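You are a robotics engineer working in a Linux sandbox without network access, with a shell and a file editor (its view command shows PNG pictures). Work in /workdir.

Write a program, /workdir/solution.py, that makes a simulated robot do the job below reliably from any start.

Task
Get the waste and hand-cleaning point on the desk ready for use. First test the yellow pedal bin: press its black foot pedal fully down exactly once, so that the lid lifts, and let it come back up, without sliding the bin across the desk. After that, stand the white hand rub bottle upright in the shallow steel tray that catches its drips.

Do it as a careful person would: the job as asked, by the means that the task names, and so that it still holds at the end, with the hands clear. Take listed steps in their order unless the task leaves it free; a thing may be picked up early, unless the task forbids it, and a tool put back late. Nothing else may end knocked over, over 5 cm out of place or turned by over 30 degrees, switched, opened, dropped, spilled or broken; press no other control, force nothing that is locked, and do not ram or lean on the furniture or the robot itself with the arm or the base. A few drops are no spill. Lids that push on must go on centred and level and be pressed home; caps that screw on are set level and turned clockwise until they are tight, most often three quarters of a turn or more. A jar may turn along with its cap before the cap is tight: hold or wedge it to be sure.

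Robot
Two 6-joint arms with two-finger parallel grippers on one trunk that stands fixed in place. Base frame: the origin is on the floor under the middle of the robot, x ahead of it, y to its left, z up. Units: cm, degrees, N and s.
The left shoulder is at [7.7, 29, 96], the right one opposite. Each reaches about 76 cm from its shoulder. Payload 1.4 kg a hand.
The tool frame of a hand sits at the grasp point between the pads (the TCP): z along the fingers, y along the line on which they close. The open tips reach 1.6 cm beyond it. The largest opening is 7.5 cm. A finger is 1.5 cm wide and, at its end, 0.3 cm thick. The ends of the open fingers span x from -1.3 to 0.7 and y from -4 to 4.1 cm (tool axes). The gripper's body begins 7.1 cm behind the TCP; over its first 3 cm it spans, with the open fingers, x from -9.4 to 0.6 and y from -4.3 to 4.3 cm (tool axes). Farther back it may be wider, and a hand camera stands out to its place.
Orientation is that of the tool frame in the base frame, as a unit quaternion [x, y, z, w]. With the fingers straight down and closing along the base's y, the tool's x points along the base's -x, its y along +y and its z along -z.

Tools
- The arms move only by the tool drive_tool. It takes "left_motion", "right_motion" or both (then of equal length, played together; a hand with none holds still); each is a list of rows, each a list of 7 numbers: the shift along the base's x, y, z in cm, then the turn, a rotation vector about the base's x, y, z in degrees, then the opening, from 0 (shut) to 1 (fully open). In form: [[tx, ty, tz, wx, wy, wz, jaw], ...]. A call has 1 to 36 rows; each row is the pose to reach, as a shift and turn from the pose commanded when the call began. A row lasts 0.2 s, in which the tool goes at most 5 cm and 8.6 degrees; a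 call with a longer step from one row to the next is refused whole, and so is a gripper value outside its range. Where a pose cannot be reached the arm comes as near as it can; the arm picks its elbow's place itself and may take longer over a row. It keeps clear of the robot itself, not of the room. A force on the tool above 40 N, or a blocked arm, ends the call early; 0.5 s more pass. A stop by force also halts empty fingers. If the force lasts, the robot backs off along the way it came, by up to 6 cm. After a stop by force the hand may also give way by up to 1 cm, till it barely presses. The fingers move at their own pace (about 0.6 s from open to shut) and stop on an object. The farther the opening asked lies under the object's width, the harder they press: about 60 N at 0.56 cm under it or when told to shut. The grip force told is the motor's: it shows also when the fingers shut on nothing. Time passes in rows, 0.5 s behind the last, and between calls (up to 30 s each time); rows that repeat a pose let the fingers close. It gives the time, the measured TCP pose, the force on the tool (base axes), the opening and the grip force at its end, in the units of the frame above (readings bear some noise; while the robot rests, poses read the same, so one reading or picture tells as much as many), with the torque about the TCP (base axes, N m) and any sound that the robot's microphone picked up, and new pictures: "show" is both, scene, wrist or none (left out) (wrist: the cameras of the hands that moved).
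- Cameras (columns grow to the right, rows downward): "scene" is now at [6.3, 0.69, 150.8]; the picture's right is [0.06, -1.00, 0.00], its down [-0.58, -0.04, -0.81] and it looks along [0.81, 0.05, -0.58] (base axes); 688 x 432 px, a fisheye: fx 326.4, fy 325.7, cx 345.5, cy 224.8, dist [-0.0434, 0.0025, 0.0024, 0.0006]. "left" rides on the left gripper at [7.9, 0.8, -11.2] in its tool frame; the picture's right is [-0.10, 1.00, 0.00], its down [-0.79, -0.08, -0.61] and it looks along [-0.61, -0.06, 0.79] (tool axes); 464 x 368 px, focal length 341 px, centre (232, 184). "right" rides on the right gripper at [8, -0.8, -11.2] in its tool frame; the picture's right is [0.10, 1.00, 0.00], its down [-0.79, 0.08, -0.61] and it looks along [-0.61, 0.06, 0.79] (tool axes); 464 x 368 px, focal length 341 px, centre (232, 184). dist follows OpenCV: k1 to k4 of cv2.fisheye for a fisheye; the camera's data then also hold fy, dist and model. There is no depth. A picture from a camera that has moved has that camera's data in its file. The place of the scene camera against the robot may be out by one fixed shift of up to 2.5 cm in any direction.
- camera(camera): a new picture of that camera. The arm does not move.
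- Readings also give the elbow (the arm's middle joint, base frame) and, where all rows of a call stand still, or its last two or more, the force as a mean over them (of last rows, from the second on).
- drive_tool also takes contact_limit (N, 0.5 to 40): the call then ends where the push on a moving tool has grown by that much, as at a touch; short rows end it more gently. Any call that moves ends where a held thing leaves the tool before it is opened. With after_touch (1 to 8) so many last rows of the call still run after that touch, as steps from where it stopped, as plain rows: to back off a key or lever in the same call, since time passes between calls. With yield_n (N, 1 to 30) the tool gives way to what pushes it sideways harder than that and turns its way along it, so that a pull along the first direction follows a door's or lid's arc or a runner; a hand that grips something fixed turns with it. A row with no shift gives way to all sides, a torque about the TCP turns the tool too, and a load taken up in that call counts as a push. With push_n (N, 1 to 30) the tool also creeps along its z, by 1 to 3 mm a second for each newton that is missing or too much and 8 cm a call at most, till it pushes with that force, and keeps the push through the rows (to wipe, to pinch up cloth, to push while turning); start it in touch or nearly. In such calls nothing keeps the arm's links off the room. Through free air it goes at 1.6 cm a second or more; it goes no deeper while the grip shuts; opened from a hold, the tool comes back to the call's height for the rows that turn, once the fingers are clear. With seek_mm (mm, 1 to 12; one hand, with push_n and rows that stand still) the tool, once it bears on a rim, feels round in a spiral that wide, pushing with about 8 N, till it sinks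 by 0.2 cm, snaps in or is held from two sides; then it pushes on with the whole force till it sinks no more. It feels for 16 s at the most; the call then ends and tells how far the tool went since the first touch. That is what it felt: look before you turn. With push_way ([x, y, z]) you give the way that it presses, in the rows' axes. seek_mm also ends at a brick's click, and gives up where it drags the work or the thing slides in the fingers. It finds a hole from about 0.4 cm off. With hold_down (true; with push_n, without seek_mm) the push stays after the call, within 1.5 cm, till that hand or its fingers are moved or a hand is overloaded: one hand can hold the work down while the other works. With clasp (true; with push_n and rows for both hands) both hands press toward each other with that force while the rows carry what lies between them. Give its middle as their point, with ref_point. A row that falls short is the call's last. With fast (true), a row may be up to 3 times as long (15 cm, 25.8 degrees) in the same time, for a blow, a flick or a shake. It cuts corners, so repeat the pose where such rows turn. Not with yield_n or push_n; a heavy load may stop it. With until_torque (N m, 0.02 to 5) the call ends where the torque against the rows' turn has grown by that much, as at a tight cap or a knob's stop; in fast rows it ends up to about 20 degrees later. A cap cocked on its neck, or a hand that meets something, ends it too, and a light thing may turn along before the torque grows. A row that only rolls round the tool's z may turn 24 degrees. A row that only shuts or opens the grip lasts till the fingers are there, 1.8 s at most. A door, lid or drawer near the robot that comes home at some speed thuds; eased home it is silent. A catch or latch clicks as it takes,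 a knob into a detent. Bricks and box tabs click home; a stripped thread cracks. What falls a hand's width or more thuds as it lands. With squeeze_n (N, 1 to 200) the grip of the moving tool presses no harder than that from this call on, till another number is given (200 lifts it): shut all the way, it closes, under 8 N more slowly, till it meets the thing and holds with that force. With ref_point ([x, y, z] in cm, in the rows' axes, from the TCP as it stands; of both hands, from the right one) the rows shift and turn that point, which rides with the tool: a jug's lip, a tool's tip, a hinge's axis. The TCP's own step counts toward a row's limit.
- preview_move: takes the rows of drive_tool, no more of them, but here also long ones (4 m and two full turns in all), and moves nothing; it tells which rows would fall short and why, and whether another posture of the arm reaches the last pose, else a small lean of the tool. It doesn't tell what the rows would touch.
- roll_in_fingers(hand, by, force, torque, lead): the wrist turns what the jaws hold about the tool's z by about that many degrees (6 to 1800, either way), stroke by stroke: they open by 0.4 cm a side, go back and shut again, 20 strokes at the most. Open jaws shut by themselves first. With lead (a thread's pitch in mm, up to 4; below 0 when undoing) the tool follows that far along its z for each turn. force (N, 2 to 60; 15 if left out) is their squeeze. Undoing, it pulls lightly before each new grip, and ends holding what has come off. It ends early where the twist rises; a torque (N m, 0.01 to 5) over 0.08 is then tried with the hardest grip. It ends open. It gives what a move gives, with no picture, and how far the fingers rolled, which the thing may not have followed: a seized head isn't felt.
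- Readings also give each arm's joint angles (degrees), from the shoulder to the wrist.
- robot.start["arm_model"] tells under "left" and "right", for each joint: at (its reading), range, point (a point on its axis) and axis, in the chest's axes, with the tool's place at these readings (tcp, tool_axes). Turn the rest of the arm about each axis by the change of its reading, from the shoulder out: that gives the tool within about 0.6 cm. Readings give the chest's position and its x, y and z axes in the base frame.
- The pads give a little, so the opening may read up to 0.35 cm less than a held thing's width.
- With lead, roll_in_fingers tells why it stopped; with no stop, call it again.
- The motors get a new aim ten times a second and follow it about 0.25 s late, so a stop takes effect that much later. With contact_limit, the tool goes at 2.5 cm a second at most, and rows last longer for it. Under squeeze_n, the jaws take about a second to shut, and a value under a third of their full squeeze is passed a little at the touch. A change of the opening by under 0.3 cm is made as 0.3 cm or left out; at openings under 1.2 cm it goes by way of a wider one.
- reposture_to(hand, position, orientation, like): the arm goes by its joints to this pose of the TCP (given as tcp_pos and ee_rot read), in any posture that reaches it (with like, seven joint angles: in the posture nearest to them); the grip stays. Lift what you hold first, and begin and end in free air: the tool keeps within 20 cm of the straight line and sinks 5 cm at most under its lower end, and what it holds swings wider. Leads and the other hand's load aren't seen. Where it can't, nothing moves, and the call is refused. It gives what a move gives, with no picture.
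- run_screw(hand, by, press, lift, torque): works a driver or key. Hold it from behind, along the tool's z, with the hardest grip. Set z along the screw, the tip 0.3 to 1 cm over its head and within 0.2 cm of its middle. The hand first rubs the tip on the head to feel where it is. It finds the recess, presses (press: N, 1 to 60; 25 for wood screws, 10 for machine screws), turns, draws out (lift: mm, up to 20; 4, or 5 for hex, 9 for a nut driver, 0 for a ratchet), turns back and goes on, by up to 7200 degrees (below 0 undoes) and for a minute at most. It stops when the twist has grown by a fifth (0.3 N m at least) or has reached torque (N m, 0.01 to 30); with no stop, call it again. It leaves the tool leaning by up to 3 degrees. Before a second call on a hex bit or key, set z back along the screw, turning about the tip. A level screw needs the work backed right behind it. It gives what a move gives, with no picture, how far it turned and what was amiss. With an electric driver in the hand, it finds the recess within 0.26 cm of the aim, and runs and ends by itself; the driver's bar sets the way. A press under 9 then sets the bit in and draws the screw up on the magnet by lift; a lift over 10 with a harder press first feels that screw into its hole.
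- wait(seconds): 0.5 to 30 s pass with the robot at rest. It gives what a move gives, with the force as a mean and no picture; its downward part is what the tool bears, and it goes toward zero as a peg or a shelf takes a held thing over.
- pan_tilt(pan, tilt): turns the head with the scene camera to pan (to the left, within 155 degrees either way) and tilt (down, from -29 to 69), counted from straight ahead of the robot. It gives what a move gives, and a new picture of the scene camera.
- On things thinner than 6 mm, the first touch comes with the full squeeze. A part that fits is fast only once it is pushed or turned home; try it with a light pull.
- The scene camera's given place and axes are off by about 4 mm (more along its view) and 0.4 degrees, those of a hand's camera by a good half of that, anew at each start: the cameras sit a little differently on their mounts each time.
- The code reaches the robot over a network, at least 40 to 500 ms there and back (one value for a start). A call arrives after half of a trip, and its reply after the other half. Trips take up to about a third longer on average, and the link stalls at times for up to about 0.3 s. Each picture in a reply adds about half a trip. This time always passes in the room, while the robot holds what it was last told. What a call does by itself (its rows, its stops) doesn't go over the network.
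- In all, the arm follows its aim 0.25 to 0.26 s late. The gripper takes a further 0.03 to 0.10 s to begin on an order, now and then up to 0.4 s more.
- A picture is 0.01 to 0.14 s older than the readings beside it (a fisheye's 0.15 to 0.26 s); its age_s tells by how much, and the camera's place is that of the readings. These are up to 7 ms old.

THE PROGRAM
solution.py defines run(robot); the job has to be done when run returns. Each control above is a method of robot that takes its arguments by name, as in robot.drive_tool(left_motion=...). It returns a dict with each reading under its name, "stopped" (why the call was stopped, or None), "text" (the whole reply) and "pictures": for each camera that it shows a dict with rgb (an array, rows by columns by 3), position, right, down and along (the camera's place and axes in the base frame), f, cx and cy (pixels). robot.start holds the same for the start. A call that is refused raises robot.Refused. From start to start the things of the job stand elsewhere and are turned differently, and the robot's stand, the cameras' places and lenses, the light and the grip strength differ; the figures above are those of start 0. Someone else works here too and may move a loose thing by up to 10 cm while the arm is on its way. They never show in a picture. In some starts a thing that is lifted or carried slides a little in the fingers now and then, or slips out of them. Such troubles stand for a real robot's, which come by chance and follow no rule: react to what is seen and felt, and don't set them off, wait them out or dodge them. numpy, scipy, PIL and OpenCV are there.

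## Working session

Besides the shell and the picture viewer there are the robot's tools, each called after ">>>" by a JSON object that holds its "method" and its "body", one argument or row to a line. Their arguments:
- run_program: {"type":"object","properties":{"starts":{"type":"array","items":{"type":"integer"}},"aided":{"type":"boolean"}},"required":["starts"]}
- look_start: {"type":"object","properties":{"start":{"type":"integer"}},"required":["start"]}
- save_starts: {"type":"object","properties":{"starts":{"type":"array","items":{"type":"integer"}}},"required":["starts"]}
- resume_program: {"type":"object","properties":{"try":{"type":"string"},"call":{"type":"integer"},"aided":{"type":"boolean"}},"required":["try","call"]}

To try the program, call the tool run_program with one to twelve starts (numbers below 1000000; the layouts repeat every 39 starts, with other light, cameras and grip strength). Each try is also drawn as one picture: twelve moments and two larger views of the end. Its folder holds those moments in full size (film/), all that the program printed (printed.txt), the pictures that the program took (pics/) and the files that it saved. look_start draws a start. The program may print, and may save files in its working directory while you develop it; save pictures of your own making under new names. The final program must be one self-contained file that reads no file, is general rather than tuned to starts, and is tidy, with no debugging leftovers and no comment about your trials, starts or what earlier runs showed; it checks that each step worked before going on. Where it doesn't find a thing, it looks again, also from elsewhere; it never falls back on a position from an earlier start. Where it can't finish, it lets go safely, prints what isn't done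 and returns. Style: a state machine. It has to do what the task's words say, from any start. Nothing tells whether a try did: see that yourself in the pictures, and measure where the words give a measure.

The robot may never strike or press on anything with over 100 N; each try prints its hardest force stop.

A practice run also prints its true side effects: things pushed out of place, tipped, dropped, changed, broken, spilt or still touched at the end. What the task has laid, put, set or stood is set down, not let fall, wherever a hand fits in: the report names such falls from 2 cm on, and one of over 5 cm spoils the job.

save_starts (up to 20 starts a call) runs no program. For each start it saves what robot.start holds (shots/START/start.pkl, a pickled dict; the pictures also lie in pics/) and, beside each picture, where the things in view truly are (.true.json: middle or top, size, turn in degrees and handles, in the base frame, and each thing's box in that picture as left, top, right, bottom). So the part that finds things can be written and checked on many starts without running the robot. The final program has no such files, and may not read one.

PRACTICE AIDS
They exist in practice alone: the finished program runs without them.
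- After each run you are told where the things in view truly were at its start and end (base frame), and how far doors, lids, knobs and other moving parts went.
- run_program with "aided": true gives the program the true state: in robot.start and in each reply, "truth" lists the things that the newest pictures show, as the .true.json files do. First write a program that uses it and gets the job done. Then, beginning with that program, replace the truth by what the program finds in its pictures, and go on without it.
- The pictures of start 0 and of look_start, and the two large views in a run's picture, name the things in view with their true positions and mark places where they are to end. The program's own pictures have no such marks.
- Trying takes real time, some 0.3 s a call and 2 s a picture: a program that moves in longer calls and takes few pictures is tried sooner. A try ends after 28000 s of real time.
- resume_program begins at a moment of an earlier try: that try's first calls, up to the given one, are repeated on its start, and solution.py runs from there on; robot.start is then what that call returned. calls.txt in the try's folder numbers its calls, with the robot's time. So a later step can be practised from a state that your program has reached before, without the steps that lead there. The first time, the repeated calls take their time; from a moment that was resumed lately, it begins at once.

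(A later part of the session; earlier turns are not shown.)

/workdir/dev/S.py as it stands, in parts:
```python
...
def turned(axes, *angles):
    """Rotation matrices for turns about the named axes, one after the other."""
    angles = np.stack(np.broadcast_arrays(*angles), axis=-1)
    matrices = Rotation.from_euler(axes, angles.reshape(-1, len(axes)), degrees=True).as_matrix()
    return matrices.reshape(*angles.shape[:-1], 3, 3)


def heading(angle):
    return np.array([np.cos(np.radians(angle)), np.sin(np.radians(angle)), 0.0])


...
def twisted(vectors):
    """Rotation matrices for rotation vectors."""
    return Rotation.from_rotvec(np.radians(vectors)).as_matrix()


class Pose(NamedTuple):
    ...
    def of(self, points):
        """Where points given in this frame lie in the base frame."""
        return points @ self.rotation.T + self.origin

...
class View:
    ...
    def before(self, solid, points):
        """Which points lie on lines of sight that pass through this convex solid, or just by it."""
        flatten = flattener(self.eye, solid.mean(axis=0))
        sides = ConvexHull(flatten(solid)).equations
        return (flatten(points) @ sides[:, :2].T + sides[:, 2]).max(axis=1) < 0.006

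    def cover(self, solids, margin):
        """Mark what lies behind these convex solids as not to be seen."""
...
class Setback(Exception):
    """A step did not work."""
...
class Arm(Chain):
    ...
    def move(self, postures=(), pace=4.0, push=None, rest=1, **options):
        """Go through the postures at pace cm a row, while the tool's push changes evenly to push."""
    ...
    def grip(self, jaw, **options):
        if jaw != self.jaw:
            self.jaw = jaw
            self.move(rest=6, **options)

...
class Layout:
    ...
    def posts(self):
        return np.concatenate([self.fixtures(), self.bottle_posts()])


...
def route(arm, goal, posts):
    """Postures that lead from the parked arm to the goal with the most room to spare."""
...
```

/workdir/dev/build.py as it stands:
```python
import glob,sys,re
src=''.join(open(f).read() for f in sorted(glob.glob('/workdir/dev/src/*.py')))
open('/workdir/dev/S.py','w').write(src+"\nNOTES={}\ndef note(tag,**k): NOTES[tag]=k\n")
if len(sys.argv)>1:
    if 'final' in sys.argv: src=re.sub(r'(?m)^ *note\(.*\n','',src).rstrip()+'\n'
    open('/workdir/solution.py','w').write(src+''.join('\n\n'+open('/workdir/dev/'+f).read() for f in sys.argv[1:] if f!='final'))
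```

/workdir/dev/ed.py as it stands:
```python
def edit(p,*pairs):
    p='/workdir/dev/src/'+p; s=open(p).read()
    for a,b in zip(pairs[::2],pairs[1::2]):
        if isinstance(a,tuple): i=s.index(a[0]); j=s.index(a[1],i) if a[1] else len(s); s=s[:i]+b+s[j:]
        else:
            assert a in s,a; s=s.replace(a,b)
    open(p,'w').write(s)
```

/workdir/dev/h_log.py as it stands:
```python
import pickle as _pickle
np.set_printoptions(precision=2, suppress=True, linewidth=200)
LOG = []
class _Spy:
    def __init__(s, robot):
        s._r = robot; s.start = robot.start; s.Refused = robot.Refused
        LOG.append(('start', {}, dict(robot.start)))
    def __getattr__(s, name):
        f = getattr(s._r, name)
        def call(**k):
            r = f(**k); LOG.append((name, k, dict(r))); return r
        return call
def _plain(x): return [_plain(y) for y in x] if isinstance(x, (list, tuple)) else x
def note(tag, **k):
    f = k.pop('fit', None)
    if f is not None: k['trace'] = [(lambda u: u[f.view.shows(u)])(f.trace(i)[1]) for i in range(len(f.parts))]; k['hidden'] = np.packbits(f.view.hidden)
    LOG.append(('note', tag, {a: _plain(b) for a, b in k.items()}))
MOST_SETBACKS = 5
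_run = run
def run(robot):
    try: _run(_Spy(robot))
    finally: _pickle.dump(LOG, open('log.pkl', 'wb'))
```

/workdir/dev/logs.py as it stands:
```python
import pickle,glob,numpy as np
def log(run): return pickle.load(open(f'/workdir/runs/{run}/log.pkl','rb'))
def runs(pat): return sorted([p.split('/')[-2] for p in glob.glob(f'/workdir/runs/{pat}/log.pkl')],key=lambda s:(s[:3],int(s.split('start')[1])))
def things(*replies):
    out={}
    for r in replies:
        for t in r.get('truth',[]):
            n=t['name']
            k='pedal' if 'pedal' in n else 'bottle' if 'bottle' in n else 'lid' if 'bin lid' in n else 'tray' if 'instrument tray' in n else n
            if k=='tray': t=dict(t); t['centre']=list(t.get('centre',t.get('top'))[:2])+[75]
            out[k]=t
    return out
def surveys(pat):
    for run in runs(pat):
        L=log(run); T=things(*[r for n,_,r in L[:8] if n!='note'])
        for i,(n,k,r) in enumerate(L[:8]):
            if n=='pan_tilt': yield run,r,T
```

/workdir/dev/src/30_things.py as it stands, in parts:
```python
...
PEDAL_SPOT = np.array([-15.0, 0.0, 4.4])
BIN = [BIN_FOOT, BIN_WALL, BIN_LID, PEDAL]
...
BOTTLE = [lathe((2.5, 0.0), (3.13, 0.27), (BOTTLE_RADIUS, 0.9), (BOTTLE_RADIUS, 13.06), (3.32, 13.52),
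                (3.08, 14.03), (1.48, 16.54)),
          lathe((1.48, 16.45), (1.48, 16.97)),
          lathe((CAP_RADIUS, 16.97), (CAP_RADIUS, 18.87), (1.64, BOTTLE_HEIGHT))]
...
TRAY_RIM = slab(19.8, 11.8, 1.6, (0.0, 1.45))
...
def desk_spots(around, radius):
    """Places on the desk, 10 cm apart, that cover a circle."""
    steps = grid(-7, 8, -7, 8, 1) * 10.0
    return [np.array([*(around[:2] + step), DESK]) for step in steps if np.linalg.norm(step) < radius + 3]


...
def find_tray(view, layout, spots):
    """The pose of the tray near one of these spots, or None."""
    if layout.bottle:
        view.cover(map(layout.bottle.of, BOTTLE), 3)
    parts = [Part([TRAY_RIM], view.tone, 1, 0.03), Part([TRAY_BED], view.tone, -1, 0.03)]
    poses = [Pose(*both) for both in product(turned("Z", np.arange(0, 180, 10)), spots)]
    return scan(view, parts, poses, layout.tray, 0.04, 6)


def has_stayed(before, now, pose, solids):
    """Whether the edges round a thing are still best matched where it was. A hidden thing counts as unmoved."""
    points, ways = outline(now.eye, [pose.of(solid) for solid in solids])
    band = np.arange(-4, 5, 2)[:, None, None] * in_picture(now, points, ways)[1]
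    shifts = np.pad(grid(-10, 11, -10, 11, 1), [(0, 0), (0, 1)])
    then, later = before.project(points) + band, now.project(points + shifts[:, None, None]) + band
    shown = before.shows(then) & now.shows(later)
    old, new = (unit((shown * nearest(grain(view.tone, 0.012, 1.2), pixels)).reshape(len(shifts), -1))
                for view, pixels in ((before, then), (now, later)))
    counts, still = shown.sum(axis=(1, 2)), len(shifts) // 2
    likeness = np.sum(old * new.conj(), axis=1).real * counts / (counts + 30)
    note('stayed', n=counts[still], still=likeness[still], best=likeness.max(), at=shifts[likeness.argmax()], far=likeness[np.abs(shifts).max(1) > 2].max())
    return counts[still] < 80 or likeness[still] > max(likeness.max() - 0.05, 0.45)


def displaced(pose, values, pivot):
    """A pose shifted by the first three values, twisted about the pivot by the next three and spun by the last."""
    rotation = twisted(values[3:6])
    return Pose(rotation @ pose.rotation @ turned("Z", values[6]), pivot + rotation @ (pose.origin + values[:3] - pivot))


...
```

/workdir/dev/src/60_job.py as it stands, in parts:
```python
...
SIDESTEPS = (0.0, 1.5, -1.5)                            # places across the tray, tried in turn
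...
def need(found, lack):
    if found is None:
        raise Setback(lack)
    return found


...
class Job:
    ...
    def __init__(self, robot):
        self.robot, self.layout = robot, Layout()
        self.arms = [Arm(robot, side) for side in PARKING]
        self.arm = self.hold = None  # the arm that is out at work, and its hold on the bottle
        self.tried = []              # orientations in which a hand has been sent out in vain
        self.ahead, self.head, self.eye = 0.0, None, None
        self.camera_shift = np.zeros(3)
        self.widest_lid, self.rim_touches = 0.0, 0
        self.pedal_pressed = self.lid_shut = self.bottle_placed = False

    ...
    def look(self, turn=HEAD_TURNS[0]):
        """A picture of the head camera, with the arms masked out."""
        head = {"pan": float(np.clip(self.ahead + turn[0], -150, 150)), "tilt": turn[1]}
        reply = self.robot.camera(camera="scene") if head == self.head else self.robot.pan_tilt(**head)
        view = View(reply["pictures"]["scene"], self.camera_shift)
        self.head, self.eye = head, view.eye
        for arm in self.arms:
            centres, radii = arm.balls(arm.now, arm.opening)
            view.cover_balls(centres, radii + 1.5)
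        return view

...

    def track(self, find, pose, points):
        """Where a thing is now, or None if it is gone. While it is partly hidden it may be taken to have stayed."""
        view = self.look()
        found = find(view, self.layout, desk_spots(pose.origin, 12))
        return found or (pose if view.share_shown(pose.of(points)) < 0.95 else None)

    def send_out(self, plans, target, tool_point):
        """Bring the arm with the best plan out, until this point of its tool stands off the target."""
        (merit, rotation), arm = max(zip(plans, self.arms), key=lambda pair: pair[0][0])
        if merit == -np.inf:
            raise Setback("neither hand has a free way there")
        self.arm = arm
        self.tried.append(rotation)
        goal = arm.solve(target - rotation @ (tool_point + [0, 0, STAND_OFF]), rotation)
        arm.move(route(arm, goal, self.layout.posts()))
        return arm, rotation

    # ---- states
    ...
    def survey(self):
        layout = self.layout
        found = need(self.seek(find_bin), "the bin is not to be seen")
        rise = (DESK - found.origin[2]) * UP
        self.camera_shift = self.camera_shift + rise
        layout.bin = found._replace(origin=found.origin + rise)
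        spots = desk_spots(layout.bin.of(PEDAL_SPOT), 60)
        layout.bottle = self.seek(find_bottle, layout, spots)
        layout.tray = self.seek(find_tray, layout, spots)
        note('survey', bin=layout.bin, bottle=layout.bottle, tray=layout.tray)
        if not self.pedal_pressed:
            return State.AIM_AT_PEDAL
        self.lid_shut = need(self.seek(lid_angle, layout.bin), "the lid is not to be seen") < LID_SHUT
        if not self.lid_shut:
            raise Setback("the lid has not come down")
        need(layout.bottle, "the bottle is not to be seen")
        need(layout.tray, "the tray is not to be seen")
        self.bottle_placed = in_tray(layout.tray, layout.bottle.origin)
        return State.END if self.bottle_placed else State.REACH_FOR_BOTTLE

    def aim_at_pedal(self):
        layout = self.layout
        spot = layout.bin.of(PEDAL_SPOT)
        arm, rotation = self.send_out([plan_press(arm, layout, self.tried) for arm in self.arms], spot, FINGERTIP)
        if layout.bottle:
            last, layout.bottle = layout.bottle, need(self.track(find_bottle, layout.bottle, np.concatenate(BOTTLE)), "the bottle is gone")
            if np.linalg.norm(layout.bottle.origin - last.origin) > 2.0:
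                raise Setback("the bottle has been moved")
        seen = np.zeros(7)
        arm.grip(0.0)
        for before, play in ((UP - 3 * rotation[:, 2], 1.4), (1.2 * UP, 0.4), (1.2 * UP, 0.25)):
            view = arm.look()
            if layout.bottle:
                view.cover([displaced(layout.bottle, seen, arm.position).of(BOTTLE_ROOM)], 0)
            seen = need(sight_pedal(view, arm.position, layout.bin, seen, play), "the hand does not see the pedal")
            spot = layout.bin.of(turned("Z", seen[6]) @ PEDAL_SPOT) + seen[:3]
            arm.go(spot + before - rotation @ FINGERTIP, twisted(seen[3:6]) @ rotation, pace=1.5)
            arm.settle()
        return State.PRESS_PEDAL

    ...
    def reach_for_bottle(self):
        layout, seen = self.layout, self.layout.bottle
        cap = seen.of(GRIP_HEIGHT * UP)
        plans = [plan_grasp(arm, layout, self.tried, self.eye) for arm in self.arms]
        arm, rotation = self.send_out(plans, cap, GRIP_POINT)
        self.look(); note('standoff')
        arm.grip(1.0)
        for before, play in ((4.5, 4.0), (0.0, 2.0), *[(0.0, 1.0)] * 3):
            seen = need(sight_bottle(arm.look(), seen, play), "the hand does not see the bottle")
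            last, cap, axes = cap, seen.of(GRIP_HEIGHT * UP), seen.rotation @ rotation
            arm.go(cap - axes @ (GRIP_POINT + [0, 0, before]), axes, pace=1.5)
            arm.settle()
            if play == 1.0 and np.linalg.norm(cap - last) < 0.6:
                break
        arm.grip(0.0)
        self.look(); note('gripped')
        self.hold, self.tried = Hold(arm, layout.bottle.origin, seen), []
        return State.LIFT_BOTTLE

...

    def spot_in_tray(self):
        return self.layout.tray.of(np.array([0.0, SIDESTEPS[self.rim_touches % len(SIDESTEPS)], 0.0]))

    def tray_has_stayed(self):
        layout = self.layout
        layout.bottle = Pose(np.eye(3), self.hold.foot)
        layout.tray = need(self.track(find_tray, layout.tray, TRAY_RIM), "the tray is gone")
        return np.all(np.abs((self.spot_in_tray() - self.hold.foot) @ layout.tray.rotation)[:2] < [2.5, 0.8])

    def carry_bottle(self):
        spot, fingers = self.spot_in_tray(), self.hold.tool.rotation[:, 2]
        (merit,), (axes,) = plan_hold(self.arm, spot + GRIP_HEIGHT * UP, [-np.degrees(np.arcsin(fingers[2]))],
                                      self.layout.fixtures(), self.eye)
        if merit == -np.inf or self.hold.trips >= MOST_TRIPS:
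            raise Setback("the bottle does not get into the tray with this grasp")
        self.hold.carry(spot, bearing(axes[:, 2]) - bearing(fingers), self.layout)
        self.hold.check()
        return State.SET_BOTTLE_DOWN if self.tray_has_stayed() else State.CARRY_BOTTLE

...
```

```bash
cd /workdir/dev && cat > t20.py <<'EOF'
from logs import *; import sys
np.set_printoptions(precision=2,suppress=True,linewidth=200)
R=[]
for run in runs(sys.argv[1]):
    for n,k,r in log(run):
        if n!='note': continue
        if k=='state': st=r['state']
        if k=='survey': T=r['tray']
        if k=='scan' and st in('CARRY_BOTTLE','SET_BOTTLE_DOWN'):
            s,p=max(r['fits'],key=lambda f:f[0]); R.append([int(run[9:]),s,*((p[1]-T[1])@T[0])[:2]])
R=np.array(R); print(len(R)); print(R[np.argsort(R[:,1])[:8]]); print(R[np.argsort(-np.hypot(R[:,2],R[:,3]))[:8]])
EOF
python3 t20.py '01[6789]*'
```

```text
96
[[  99.      0.32   -0.03    0.11]
 [1132.      0.34   -0.07   -0.21]
 [  99.      0.34   -0.11    0.1 ]
 [ 110.      0.35   -1.48   -0.07]
 [1130.      0.37    0.19    0.02]
 [ 110.      0.38    0.56   -0.01]
 [ 110.      0.39   -1.44   -0.02]
 [ 118.      0.4    -0.01   -0.05]]
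[[ 110.      0.35   -1.48   -0.07]
 [ 110.      0.44   -1.47   -0.07]
 [ 110.      0.39   -1.44   -0.02]
 [ 110.      0.38    0.56   -0.01]
 [ 107.      0.52   -0.44    0.01]
 [ 107.      0.52   -0.41    0.  ]
 [1133.      0.59    0.04    0.4 ]
 [1141.      0.48   -0.4     0.01]]
```

```bash
cd /workdir/dev && python3 - <<'EOF'
from ed import edit
edit('30_things.py', "likeness.max() - 0.05, 0.45)", "likeness.max() - 0.05, 0.35)",
"""    rotation = twisted(values[3:6])
    return Pose(rotation @ pose.rotation @ turned("Z", values[6]), pivot + rotation @ (pose.origin + values[:3] - pivot))
""","""    shifted = Pose(pose.rotation @ turned("Z", values[6]), pose.origin + values[:3] - pivot)
    return Pose(twisted(values[3:6]), pivot) @ shifted
""")
edit('60_job.py',
"        self.look(); note('standoff')\n","",
"        self.look(); note('gripped')\n","",
("    def track(self, find, pose, points):","    def send_out("),
'''    def watch(self):
        """Make sure that the bin and the bottle are still where they were surveyed."""
        view = self.look()
        for name, pose, solids in (("bin", self.layout.bin, BIN), ("bottle", self.layout.bottle, BOTTLE)):
            if pose and not has_stayed(self.overview, view, pose, solids):
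                raise Setback(f"the {name} has moved")

    def is_over_tray(self):
        """Whether the held bottle is over its spot in the tray, which is sought anew if it has moved."""
        layout, view = self.layout, self.look()
        layout.bottle = Pose(np.eye(3), self.hold.foot)
        view.cover(map(layout.bottle.of, BOTTLE), 3)
        if not has_stayed(self.overview, view, layout.tray, [TRAY_RIM]):
            layout.tray = need(find_tray(view, layout, desk_spots(layout.tray.origin, 12)), "the tray has moved")
            self.overview = view
        return np.all(np.abs((self.spot_in_tray() - self.hold.foot) @ layout.tray.rotation)[:2] < [2.5, 0.8])

    def spot_in_tray(self):
        return self.layout.tray.of(np.array([0.0, SIDESTEPS[self.rim_touches % len(SIDESTEPS)], 0.0]))

''',
"        arm.move(route(arm, goal, self.layout.posts()))\n","        arm.move(route(arm, goal, self.layout.posts()))\n        self.watch()\n",
("        if layout.bottle:\n            last, layout.bottle =","        seen = np.zeros(7)"),"",
("    def spot_in_tray(self):\n        return self.layout.tray.of(np.array([0.0, SIDESTEPS[self.rim_touches % len(SIDESTEPS)], 0.0]))\n\n    def tray_has_stayed","    def carry_bottle"),"",
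"self.tray_has_stayed()","self.is_over_tray()",
"""                break
        arm.grip(0.0)
""","""                break
        self.watch()
        arm.grip(0.0)
""",
"        spots = desk_spots(layout.bin.of(PEDAL_SPOT), 60)\n","        self.overview = self.look()\n        spots = desk_spots(layout.bin.of(PEDAL_SPOT), 60)\n",
"        self.ahead, self.head, self.eye = 0.0, None, None\n","        self.overview = None         # the head camera's picture of the things where they were last found\n        self.ahead, self.head = 0.0, None\n",
"        self.head, self.eye = head, view.eye\n","        self.head = head\n",
"self.eye)","self.overview.eye)",
)
EOF
grep -n "eye" src/60_job.py
cat > h_fake.py <<'EOF'
# dev: pretend that things were surveyed elsewhere
_R = np.random.default_rng()
_MODE = _R.choice(MODES)
def _once(name, before):
    f = getattr(Job, name)
    def g(self):
        setattr(Job, name, f); before(self); return f(self)
    setattr(Job, name, g)
def _fake(*names, size):
    def go(job):
        by = _R.uniform(*size) * heading(_R.uniform(0, 360)); print('FAKE', names, by)
        job.overview.eye = job.overview.eye + by
        for n in names:
            p = getattr(job.layout, n); setattr(job.layout, n, p._replace(origin=p.origin + by))
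    return go
def _rim(job):
    by = job.layout.tray.rotation[:, 1] * _R.choice([-1, 1]) * _R.uniform(2.6, 3.4); print('FAKE rim', by)
    job.hold.source = job.hold.source + by; job.hold.foot = job.hold.foot + by
def _back(job): raise Setback('FAKE back')
if _MODE == 'tray': _once('lift_bottle', _fake('tray', size=(3, 10)))
if _MODE == 'all': _once('reach_for_bottle', _fake('bin', 'bottle', size=(2, 4)))
if _MODE == 'rim': _once('lift_bottle', _rim)
if _MODE == 'back': _once('set_bottle_down', _back)
EOF
echo "MODES = ['tray','tray','tray','rim','rim','back','all']" > h_modes.py
python3 build.py h_log.py h_modes.py h_fake.py
```

```text
43:    return Pose(np.eye(3), np.array([*foot[:2], DESK]))
71:        seen = self.sight(gripped @ Pose(np.eye(3), -self.slide * UP), 2.0)
167:        """Make sure that the bin and the bottle are still where they were surveyed."""
176:        layout.bottle = Pose(np.eye(3), self.hold.foot)
287:        plans = [plan_grasp(arm, layout, self.tried, self.overview.eye) for arm in self.arms]
310:                                      self.layout.fixtures(), self.overview.eye)
```

>>> {"method": "run_program", "body": {
  "starts": [1119,1120,1121,1122,1124,1125,1131,1132,1133,1134,1136,1137],
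  "aided": true
}}

```text
start 1119: the program ran to its end; ended at 127 s after 83 calls; force stops 0; side effects: none; picture: runs/020_start1119/film.png
truly, at the start (base frame, cm): soiled waste bin pedal middle [62.2, -13.4, 78.9], turned to -0.0 degrees (shut 0.0, open 6.0); hand rub bottle middle [67.2, 7.0, 84.5], turned 162.0 degrees; instrument tray top [57.5, 24.3, 75.3], turned 142.0 degrees; instrument tray middle [57.5, 24.3, 75.9], turned 142.0 degrees
truly, at the end (base frame, cm): soiled waste bin pedal middle [62.2, -13.4, 78.9], turned to -0.0 degrees (shut 0.0, open 6.0); hand rub bottle middle [57.1, 24.4, 84.9], turned 177.0 degrees
truly, parts that move: soiled waste bin pedal turns from 0 (shut) to 6 (open) degrees: -0 at the start, -0 to 6.5 on the way, -0 at the end; soiled waste bin lid turns from 0 (shut) to 94 (open) degrees: -0 at the start, -0 to 35.7 on the way, -0 at the end; desk phone nine key slides from 0 (shut) to 2 (open) mm: -0 at the start, -0 to -0 on the way, -0 at the end
FAKE ('tray',) [ 3.07 -6.45  0.  ]

start 1120: the program ran to its end; ended at 200 s after 120 calls; force stops 0; side effects: none; picture: runs/020_start1120/film.png
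truly, at the start (base frame, cm): soiled waste bin pedal middle [59.6, -18.8, 78.9], turned to -0.0 degrees (shut 0.0, open 6.0); hand rub bottle middle [56.0, -11.0, 84.5], turned 150.0 degrees; instrument tray middle [69.6, 21.0, 75.9], turned -94.0 degrees
truly, at the end (base frame, cm): soiled waste bin pedal middle [59.6, -18.8, 78.9], turned to -0.0 degrees (shut 0.0, open 6.0); hand rub bottle middle [69.6, 20.0, 84.9], turned -179.0 degrees
truly, parts that move: soiled waste bin pedal turns from 0 (shut) to 6 (open) degrees: -0 at the start, -0 to 6.5 on the way, -0 at the end; soiled waste bin lid turns from 0 (shut) to 94 (open) degrees: -0 at the start, -0 to 24.8 on the way, -0 at the end
SET_BOTTLE_DOWN: FAKE back

start 1121: the program ran to its end; ended at 174 s after 110 calls; force stops 0; side effects: none; picture: runs/020_start1121/film.png
truly, at the start (base frame, cm): soiled waste bin pedal middle [50.5, -19.2, 78.9], turned to -0.0 degrees (shut 0.0, open 6.0); hand rub bottle middle [50.2, 0.3, 84.5], turned 137.0 degrees; instrument tray top [58.3, 17.4, 75.3], turned -117.0 degrees; instrument tray middle [58.3, 17.4, 75.9], turned -117.0 degrees
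truly, at the end (base frame, cm): soiled waste bin pedal middle [50.5, -19.2, 78.9], turned to -0.0 degrees (shut 0.0, open 6.0); hand rub bottle middle [58.3, 17.2, 84.9], turned 159.0 degrees
truly, parts that move: soiled waste bin pedal turns from 0 (shut) to 6 (open) degrees: -0 at the start, -0 to 6.5 on the way, -0 at the end; soiled waste bin lid turns from 0 (shut) to 94 (open) degrees: -0 at the start, -0 to 36.2 on the way, -0 at the end; desk phone zero key slides from 0 (shut) to 2 (open) mm: -0 at the start, -0 to -0 on the way, -0 at the end; desk phone nine key slides from 0 (shut) to 2 (open) mm: -0 at the start, -0 to -0 on the way, -0 at the end
SET_BOTTLE_DOWN: FAKE back

start 1122: the program ran to its end; ended at 139 s after 82 calls; force stops 0; side effects: none; picture: runs/020_start1122/film.png
truly, at the start (base frame, cm): soiled waste bin pedal middle [54.7, -15.5, 78.9], turned to -0.0 degrees (shut 0.0, open 6.0); hand rub bottle middle [53.7, 4.8, 84.5], turned 108.0 degrees; instrument tray top [67.9, 11.5, 75.3], turned 81.0 degrees; instrument tray middle [67.9, 11.5, 75.9], turned 81.0 degrees
truly, at the end (base frame, cm): soiled waste bin pedal middle [54.7, -15.5, 78.9], turned to -0.0 degrees (shut 0.0, open 6.0); hand rub bottle middle [67.8, 11.6, 84.9], turned 130.0 degrees
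truly, parts that move: soiled waste bin pedal turns from 0 (shut) to 6 (open) degrees: -0 at the start, -0 to 6.5 on the way, -0 at the end; soiled waste bin lid turns from 0 (shut) to 94 (open) degrees: -0 at the start, -0 to 20.6 on the way, -0 at the end; desk phone nine key slides from 0 (shut) to 2 (open) mm: -0 at the start, -0 to -0 on the way, -0 at the end
FAKE ('bin', 'bottle') [-1.86  2.2   0.  ]
REACH_FOR_BOTTLE: the bin has moved

start 1124: the program ran to its end; ended at 154 s after 75 calls; force stops 0; side effects: none; picture: runs/020_start1124/film.png
truly, at the start (base frame, cm): soiled waste bin pedal middle [65.5, -6.8, 78.9], turned to -0.0 degrees (shut 0.0, open 6.0); hand rub bottle middle [64.0, 17.2, 84.5], turned 76.0 degrees; instrument tray top [65.2, 38.8, 75.3], turned -147.0 degrees
truly, at the end (base frame, cm): soiled waste bin pedal middle [65.5, -6.8, 78.9], turned to -0.0 degrees (shut 0.0, open 6.0); hand rub bottle middle [65.8, 38.9, 84.9], turned 86.0 degrees; instrument tray top [65.2, 38.8, 75.3], turned -147.0 degrees
truly, parts that move: soiled waste bin pedal turns from 0 (shut) to 6 (open) degrees: -0 at the start, -0 to 6.5 on the way, -0 at the end; soiled waste bin lid turns from 0 (shut) to 94 (open) degrees: -0 at the start, -0 to 26.1 on the way, -0 at the end; desk phone zero key slides from 0 (shut) to 2 (open) mm: -0 at the start, -0 to -0 on the way, -0 at the end; desk phone nine key slides from 0 (shut) to 2 (open) mm: -0 at the start, -0 to -0 on the way, -0 at the end; cove light switch turns from -9 (shut) to 9 (open) degrees: 9 at the start, 9 to 9 on the way, 9 at the end; wall spot switch turns from -9 (shut) to 9 (open) degrees: 9 at the start, 9 to 9 on the way, 9 at the end
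FAKE ('tray',) [-3.34  0.56  0.  ]

start 1125: the program ran to its end; ended at 138 s after 89 calls; force stops 0; side effects: none; picture: runs/020_start1125/film.png
truly, at the start (base frame, cm): soiled waste bin pedal middle [33.9, -64.0, 78.9], turned to -0.0 degrees (shut 0.0, open 6.0); hand rub bottle middle [33.9, -54.0, 84.5], turned 59.0 degrees; instrument tray top [59.7, -34.6, 75.3], turned 78.0 degrees; instrument tray middle [59.7, -34.6, 75.9], turned 78.0 degrees
truly, at the end (base frame, cm): soiled waste bin pedal middle [33.9, -64.0, 78.9], turned to -0.0 degrees (shut 0.0, open 6.0); hand rub bottle middle [60.0, -35.4, 84.9], turned 76.0 degrees; instrument tray top [59.7, -34.6, 75.3], turned 78.0 degrees; treatment plan sheet middle [11.9, -87.4, 75.0], its own corners [[-6.2, -86.4, 75.0], [5.0, -104.2, 75.1], [30.1, -88.3, 75.1], [18.9, -70.6, 75.0]], 100% lying open
truly, parts that move: soiled waste bin pedal turns from 0 (shut) to 6 (open) degrees: -0 at the start, -0 to 6.5 on the way, -0 at the end; soiled waste bin lid turns from 0 (shut) to 94 (open) degrees: -0 at the start, -0 to 22 on the way, -0 at the end; cove light switch turns from -9 (shut) to 9 (open) degrees: 9 at the start, 9 to 9 on the way, 9 at the end
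FAKE ('bin', 'bottle') [0.   2.01 0.  ]
REACH_FOR_BOTTLE: the bin has moved

start 1131: the program ran to its end; ended at 165 s after 87 calls; force stops 0; side effects: none; picture: runs/020_start1131/film.png
truly, at the start (base frame, cm): soiled waste bin pedal middle [73.6, -9.7, 78.9], turned to -0.0 degrees (shut 0.0, open 6.0); hand rub bottle middle [66.0, 3.1, 84.5], turned 83.0 degrees; instrument tray top [69.9, 28.9, 75.3], turned 12.0 degrees; instrument tray middle [69.9, 28.9, 75.9], turned 12.0 degrees
truly, at the end (base frame, cm): soiled waste bin pedal middle [73.6, -9.7, 78.9], turned to -0.0 degrees (shut 0.0, open 6.0); hand rub bottle middle [69.6, 27.5, 84.9], turned 106.0 degrees
truly, parts that move: soiled waste bin pedal turns from 0 (shut) to 6 (open) degrees: -0 at the start, -0 to 6.5 on the way, -0 at the end; soiled waste bin lid turns from 0 (shut) to 94 (open) degrees: -0 at the start, -0 to 14.8 on the way, -0 at the end
FAKE rim [-0.66  3.17  0.  ]

start 1132: the program ran to its end; ended at 196 s after 108 calls; force stops 0; side effects: none; picture: runs/020_start1132/film.png
truly, at the start (base frame, cm): soiled waste bin pedal middle [63.7, -17.7, 78.9], turned to -0.0 degrees (shut 0.0, open 6.0); hand rub bottle middle [59.2, 4.9, 84.5], turned 99.0 degrees; instrument tray top [53.6, 19.1, 75.3], turned 174.0 degrees; instrument tray middle [53.6, 19.1, 75.9], turned 174.0 degrees
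truly, at the end (base frame, cm): soiled waste bin pedal middle [63.7, -17.7, 78.9], turned to -0.0 degrees (shut 0.0, open 6.0); hand rub bottle middle [53.7, 19.0, 84.9], turned 111.0 degrees
truly, parts that move: soiled waste bin pedal turns from 0 (shut) to 6 (open) degrees: -0 at the start, -0 to 6.5 on the way, -0 at the end; soiled waste bin lid turns from 0 (shut) to 94 (open) degrees: -0 at the start, -0 to 20.8 on the way, -0 at the end; desk phone zero key slides from 0 (shut) to 2 (open) mm: -0 at the start, -0 to -0 on the way, -0 at the end; desk phone nine key slides from 0 (shut) to 2 (open) mm: -0 at the start, -0 to -0 on the way, -0 at the end
FAKE ('tray',) [-5.57 -3.14  0.  ]
CARRY_BOTTLE: the tray has moved

start 1133: the program ran to its end; ended at 301 s after 178 calls; force stops 0; side effects: none; picture: runs/020_start1133/film.png
truly, at the start (base frame, cm): soiled waste bin pedal middle [70.4, -14.6, 78.9], turned to -0.0 degrees (shut 0.0, open 6.0); hand rub bottle middle [60.9, -3.3, 84.5], turned 56.0 degrees; instrument tray top [61.8, 14.2, 75.3], turned 143.0 degrees; instrument tray middle [61.8, 14.2, 75.9], turned 143.0 degrees
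truly, at the end (base frame, cm): soiled waste bin pedal middle [70.4, -14.6, 78.9], turned to -0.0 degrees (shut 0.0, open 6.0); hand rub bottle middle [61.8, 14.0, 84.9], turned 78.0 degrees
truly, parts that move: soiled waste bin pedal turns from 0 (shut) to 6 (open) degrees: -0 at the start, -0 to 6.5 on the way, -0 at the end; soiled waste bin lid turns from 0 (shut) to 94 (open) degrees: -0 at the start, -0 to 26.6 on the way, -0 at the end
LIFT_BOTTLE: the left arm stopped: stopped in row 12 (left hand): the held thing left the tool; the commanded pose is now the measured one
WITHDRAW: the left arm stopped: stopped in row 1 (left hand): the held thing left the tool; the commanded pose is now the measured one
LIFT_BOTTLE: the left arm stopped: stopped in row 2 (left hand): the held thing left the tool; the commanded pose is now the measured one
LIFT_BOTTLE: the left arm stopped: stopped in row 6 (left hand): the held thing left the tool; the commanded pose is now the measured one
SET_BOTTLE_DOWN: FAKE back

start 1134: the program ran to its end; ended at 132 s after 79 calls; force stops 0; side effects: none; picture: runs/020_start1134/film.png
truly, at the start (base frame, cm): soiled waste bin pedal middle [53.9, -22.7, 78.9], turned to -0.0 degrees (shut 0.0, open 6.0); hand rub bottle middle [61.6, 1.7, 84.5], turned -110.0 degrees; instrument tray top [63.9, 15.4, 75.3], turned 0.0 degrees; soiled waste bin middle [68.9, -23.2, 92.2], turned -92.0 degrees; soiled waste bin lid middle [68.8, -23.2, 111.3], turned to -0.0 degrees (shut 0.0, open 94.0)
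truly, at the end (base frame, cm): soiled waste bin pedal middle [53.9, -22.7, 78.9], turned to -0.0 degrees (shut 0.0, open 6.0); hand rub bottle middle [64.2, 15.8, 84.9], turned -96.0 degrees; instrument tray top [63.9, 15.4, 75.3], turned 0.0 degrees
truly, parts that move: soiled waste bin pedal turns from 0 (shut) to 6 (open) degrees: -0 at the start, -0 to 6.5 on the way, -0 at the end; soiled waste bin lid turns from 0 (shut) to 94 (open) degrees: -0 at the start, -0 to 19 on the way, -0 at the end; desk phone zero key slides from 0 (shut) to 2 (open) mm: -0 at the start, -0 to -0 on the way, -0 at the end; desk phone nine key slides from 0 (shut) to 2 (open) mm: -0 at the start, -0 to -0 on the way, -0 at the end
FAKE ('tray',) [1.41 8.07 0.  ]

start 1136: the program ran to its end; ended at 156 s after 80 calls; force stops 0; side effects: none; picture: runs/020_start1136/film.png
truly, at the start (base frame, cm): soiled waste bin pedal middle [37.3, -68.5, 78.9], turned to -0.0 degrees (shut 0.0, open 6.0); hand rub bottle middle [38.7, -54.7, 84.5], turned -48.0 degrees; instrument tray top [61.2, -42.4, 75.3], turned -137.0 degrees; soiled waste bin lid middle [47.4, -79.5, 111.3], turned to -0.0 degrees (shut 0.0, open 94.0); soiled waste bin middle [47.5, -79.6, 92.2], turned -137.0 degrees; treatment plan sheet middle [15.1, -91.7, 75.0], its own corners [[-3.0, -90.8, 75.0], [8.3, -108.5, 75.1], [33.3, -92.5, 75.1], [22.0, -74.8, 75.0]], 100% lying open
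truly, at the end (base frame, cm): soiled waste bin pedal middle [37.3, -68.5, 78.9], turned to -0.0 degrees (shut 0.0, open 6.0); hand rub bottle middle [61.5, -42.8, 84.9], turned -31.0 degrees; instrument tray top [61.2, -42.4, 75.3], turned -137.0 degrees
truly, parts that move: soiled waste bin pedal turns from 0 (shut) to 6 (open) degrees: -0 at the start, -0 to 6.5 on the way, -0 at the end; soiled waste bin lid turns from 0 (shut) to 94 (open) degrees: -0 at the start, -0 to 19 on the way, -0 at the end; cove light switch turns from -9 (shut) to 9 (open) degrees: 9 at the start, 9 to 9 on the way, 9 at the end
FAKE ('bin', 'bottle') [-1.2   3.42  0.  ]
REACH_FOR_BOTTLE: the bin has moved

start 1137: the program ran to its end; ended at 136 s after 80 calls; force stops 0; side effects: none; picture: runs/020_start1137/film.png
truly, at the start (base frame, cm): soiled waste bin pedal middle [55.8, -11.8, 78.9], turned to -0.0 degrees (shut 0.0, open 6.0); hand rub bottle middle [50.4, 2.4, 84.5], turned -17.0 degrees; instrument tray middle [59.1, 33.7, 75.9], turned -58.0 degrees
truly, at the end (base frame, cm): soiled waste bin pedal middle [55.8, -11.8, 78.9], turned to -0.0 degrees (shut 0.0, open 6.0); hand rub bottle middle [59.3, 33.4, 84.9], turned 29.0 degrees; instrument tray top [59.1, 33.7, 75.3], turned -58.0 degrees
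truly, parts that move: soiled waste bin pedal turns from 0 (shut) to 6 (open) degrees: -0 at the start, -0 to 6.5 on the way, -0 at the end; soiled waste bin lid turns from 0 (shut) to 94 (open) degrees: -0 at the start, -0 to 17.3 on the way, -0 at the end; desk phone zero key slides from 0 (shut) to 2 (open) mm: -0 at the start, -0 to -0 on the way, -0 at the end; desk phone nine key slides from 0 (shut) to 2 (open) mm: -0 at the start, -0 to -0 on the way, -0 at the end
FAKE ('bin', 'bottle') [ 3.07 -0.03  0.  ]
REACH_FOR_BOTTLE: the bin has moved
```

```bash
cd /workdir/dev && python3 tl.py 020_start1133 LIFT SURVEY | cut -c1-150 | head -60
```

```text
== 020_start1133
LIFT_BOTTLE
  93.8 [62.9 -4.8 97.8] p25.3 [ 1  0 -3] 0.0 stopped in row 12 (left hand): the held thing left the tool; the commanded pose is now the measured one
PUT_BOTTLE_BACK
LET_GO
WITHDRAW
  94.7 [62.8 -4.5 97.8] p25.5 [-6  3 -1] 0.0 stopped in row 1 (left hand): the held thing left the tool; the commanded pose is now the measured one
WITHDRAW
  96.6 [ 57.2  -0.2 100.8] p25.9 [0 0 0] 0.0 
  102.1 [ 18.   52.7 101.1] p78.1 [1 2 1] 0.0 
LIFT_BOTTLE
  134.2 [61.5 -3.6 92.9] p31.9 [ 1 -1 -5] 3.23 
  135.9 [61.6 -3.6 95.6] p32.0 [-1  0 -7] 3.23 
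  137.6 [ 62.3  -4.3 100.6] p24.9 [0 0 0] 0.0 stopped in row 2 (left hand): the held thing left the tool; the commanded pose is now the measured one
PUT_BOTTLE_BACK
LET_GO
WITHDRAW
  139.4 [ 56.2  -0.6 103.7] p25.0 [ 6 -3  2] 0.0 
  144.9 [ 18.   52.6 101.1] p78.0 [2 2 2] 0.0 
LIFT_BOTTLE
  174.1 [61.4 -4.  92.8] p31.9 [-2  2 -5] 3.23 
  176.3 [62.4 -4.6 99.9] p25.4 [ 0  1 -3] 0.0 stopped in row 6 (left hand): the held thing left the tool; the commanded pose is now the measured one
PUT_BOTTLE_BACK
LET_GO
WITHDRAW
  178.1 [ 56.1  -1.  102.9] p25.6 [ 6 -3  2] 0.0 
  183.6 [ 17.9  52.7 101. ] p77.9 [ 0 -1  1] 0.0 
LIFT_BOTTLE
  210.6 [61.5 -3.9 92.8] p33.7 [-7  3 -6] 3.23 
  212.5 [61.6 -3.9 96. ] p33.7 [-1  0 -7] 3.23 
  213.5 [61.4 -4.  96. ] p33.7 [10 -6 -4] 3.23 
  214.6 [61.4 -4.1 96.3] p33.6 [ 6 -3 -6] 3.23 
    left -0.0 [60.7, -3.3, 87.9] 1
      cap 0.52 [1.] [-0.   0.1 -0.  -0.2 -0.3]
      slide 0.02
CARRY_BOTTLE
  216.8 [62.9 13.9 96.7] p33.2 [ 6 -2 -4] 3.23 
  217.9 [62.6 13.9 96.6] p33.1 [ 7 -2 -5] 3.23 
    left -0.0 [61.8, 14.1, 88.4] 0
      cap 0.56 [0.9] [-0.2  0.1  0.  -1.7 -0.7]
      slide -0.02
    scene -0.0 [61.8, 14.1, 88.4] 0
      stayed 218 0.77 0.77 [0 0 0] 0.35
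SET_BOTTLE_DOWN
PUT_BOTTLE_BACK
  219.8 [62.5 14.  97. ] p33.5 [ 0  0 -7] 3.23 
  221.2 [62.6 14.  96.7] p32.7 [-2  0 -5] 3.23 
  223.1 [61.1 -4.1 97.3] p32.5 [-15   8  -9] 3.23 
  224.3 [61.2 -4.2 96.4] p33.5 [-14   8  -8] 3.23 
  226.0 [61.3 -4.2 94.7] p33.5 [ 1  0 -3] 3.23 
  227.4 [61.5 -4.  93.8] p33.1 [ 2 -1 -3] 3.23 
  228.8 [61.6 -4.2 92.8] p32.1 [ 0  0 -3] 3.23 
  231.7 [61.7 -4.1 92.5] p32.0 [ 2 -2  3] 3.23 
      touchdown 0.01 [ 0.2 -0.1  0.3]
LET_GO
  233.3 [61.6 -4.2 92.6] p31.8 [ 2 -2  0] 3.27 
  236.0 [61.6 -4.2 92.6] p31.8 [-1  1  0] 7.49 
WITHDRAW
  237.8 [56.4  0.2 96.4] p32.3 [ 4 -2 -1] 7.49 
  243.3 [ 17.9  52.7 101. ] p78.1 [-2 -2 -1] 7.49 
```

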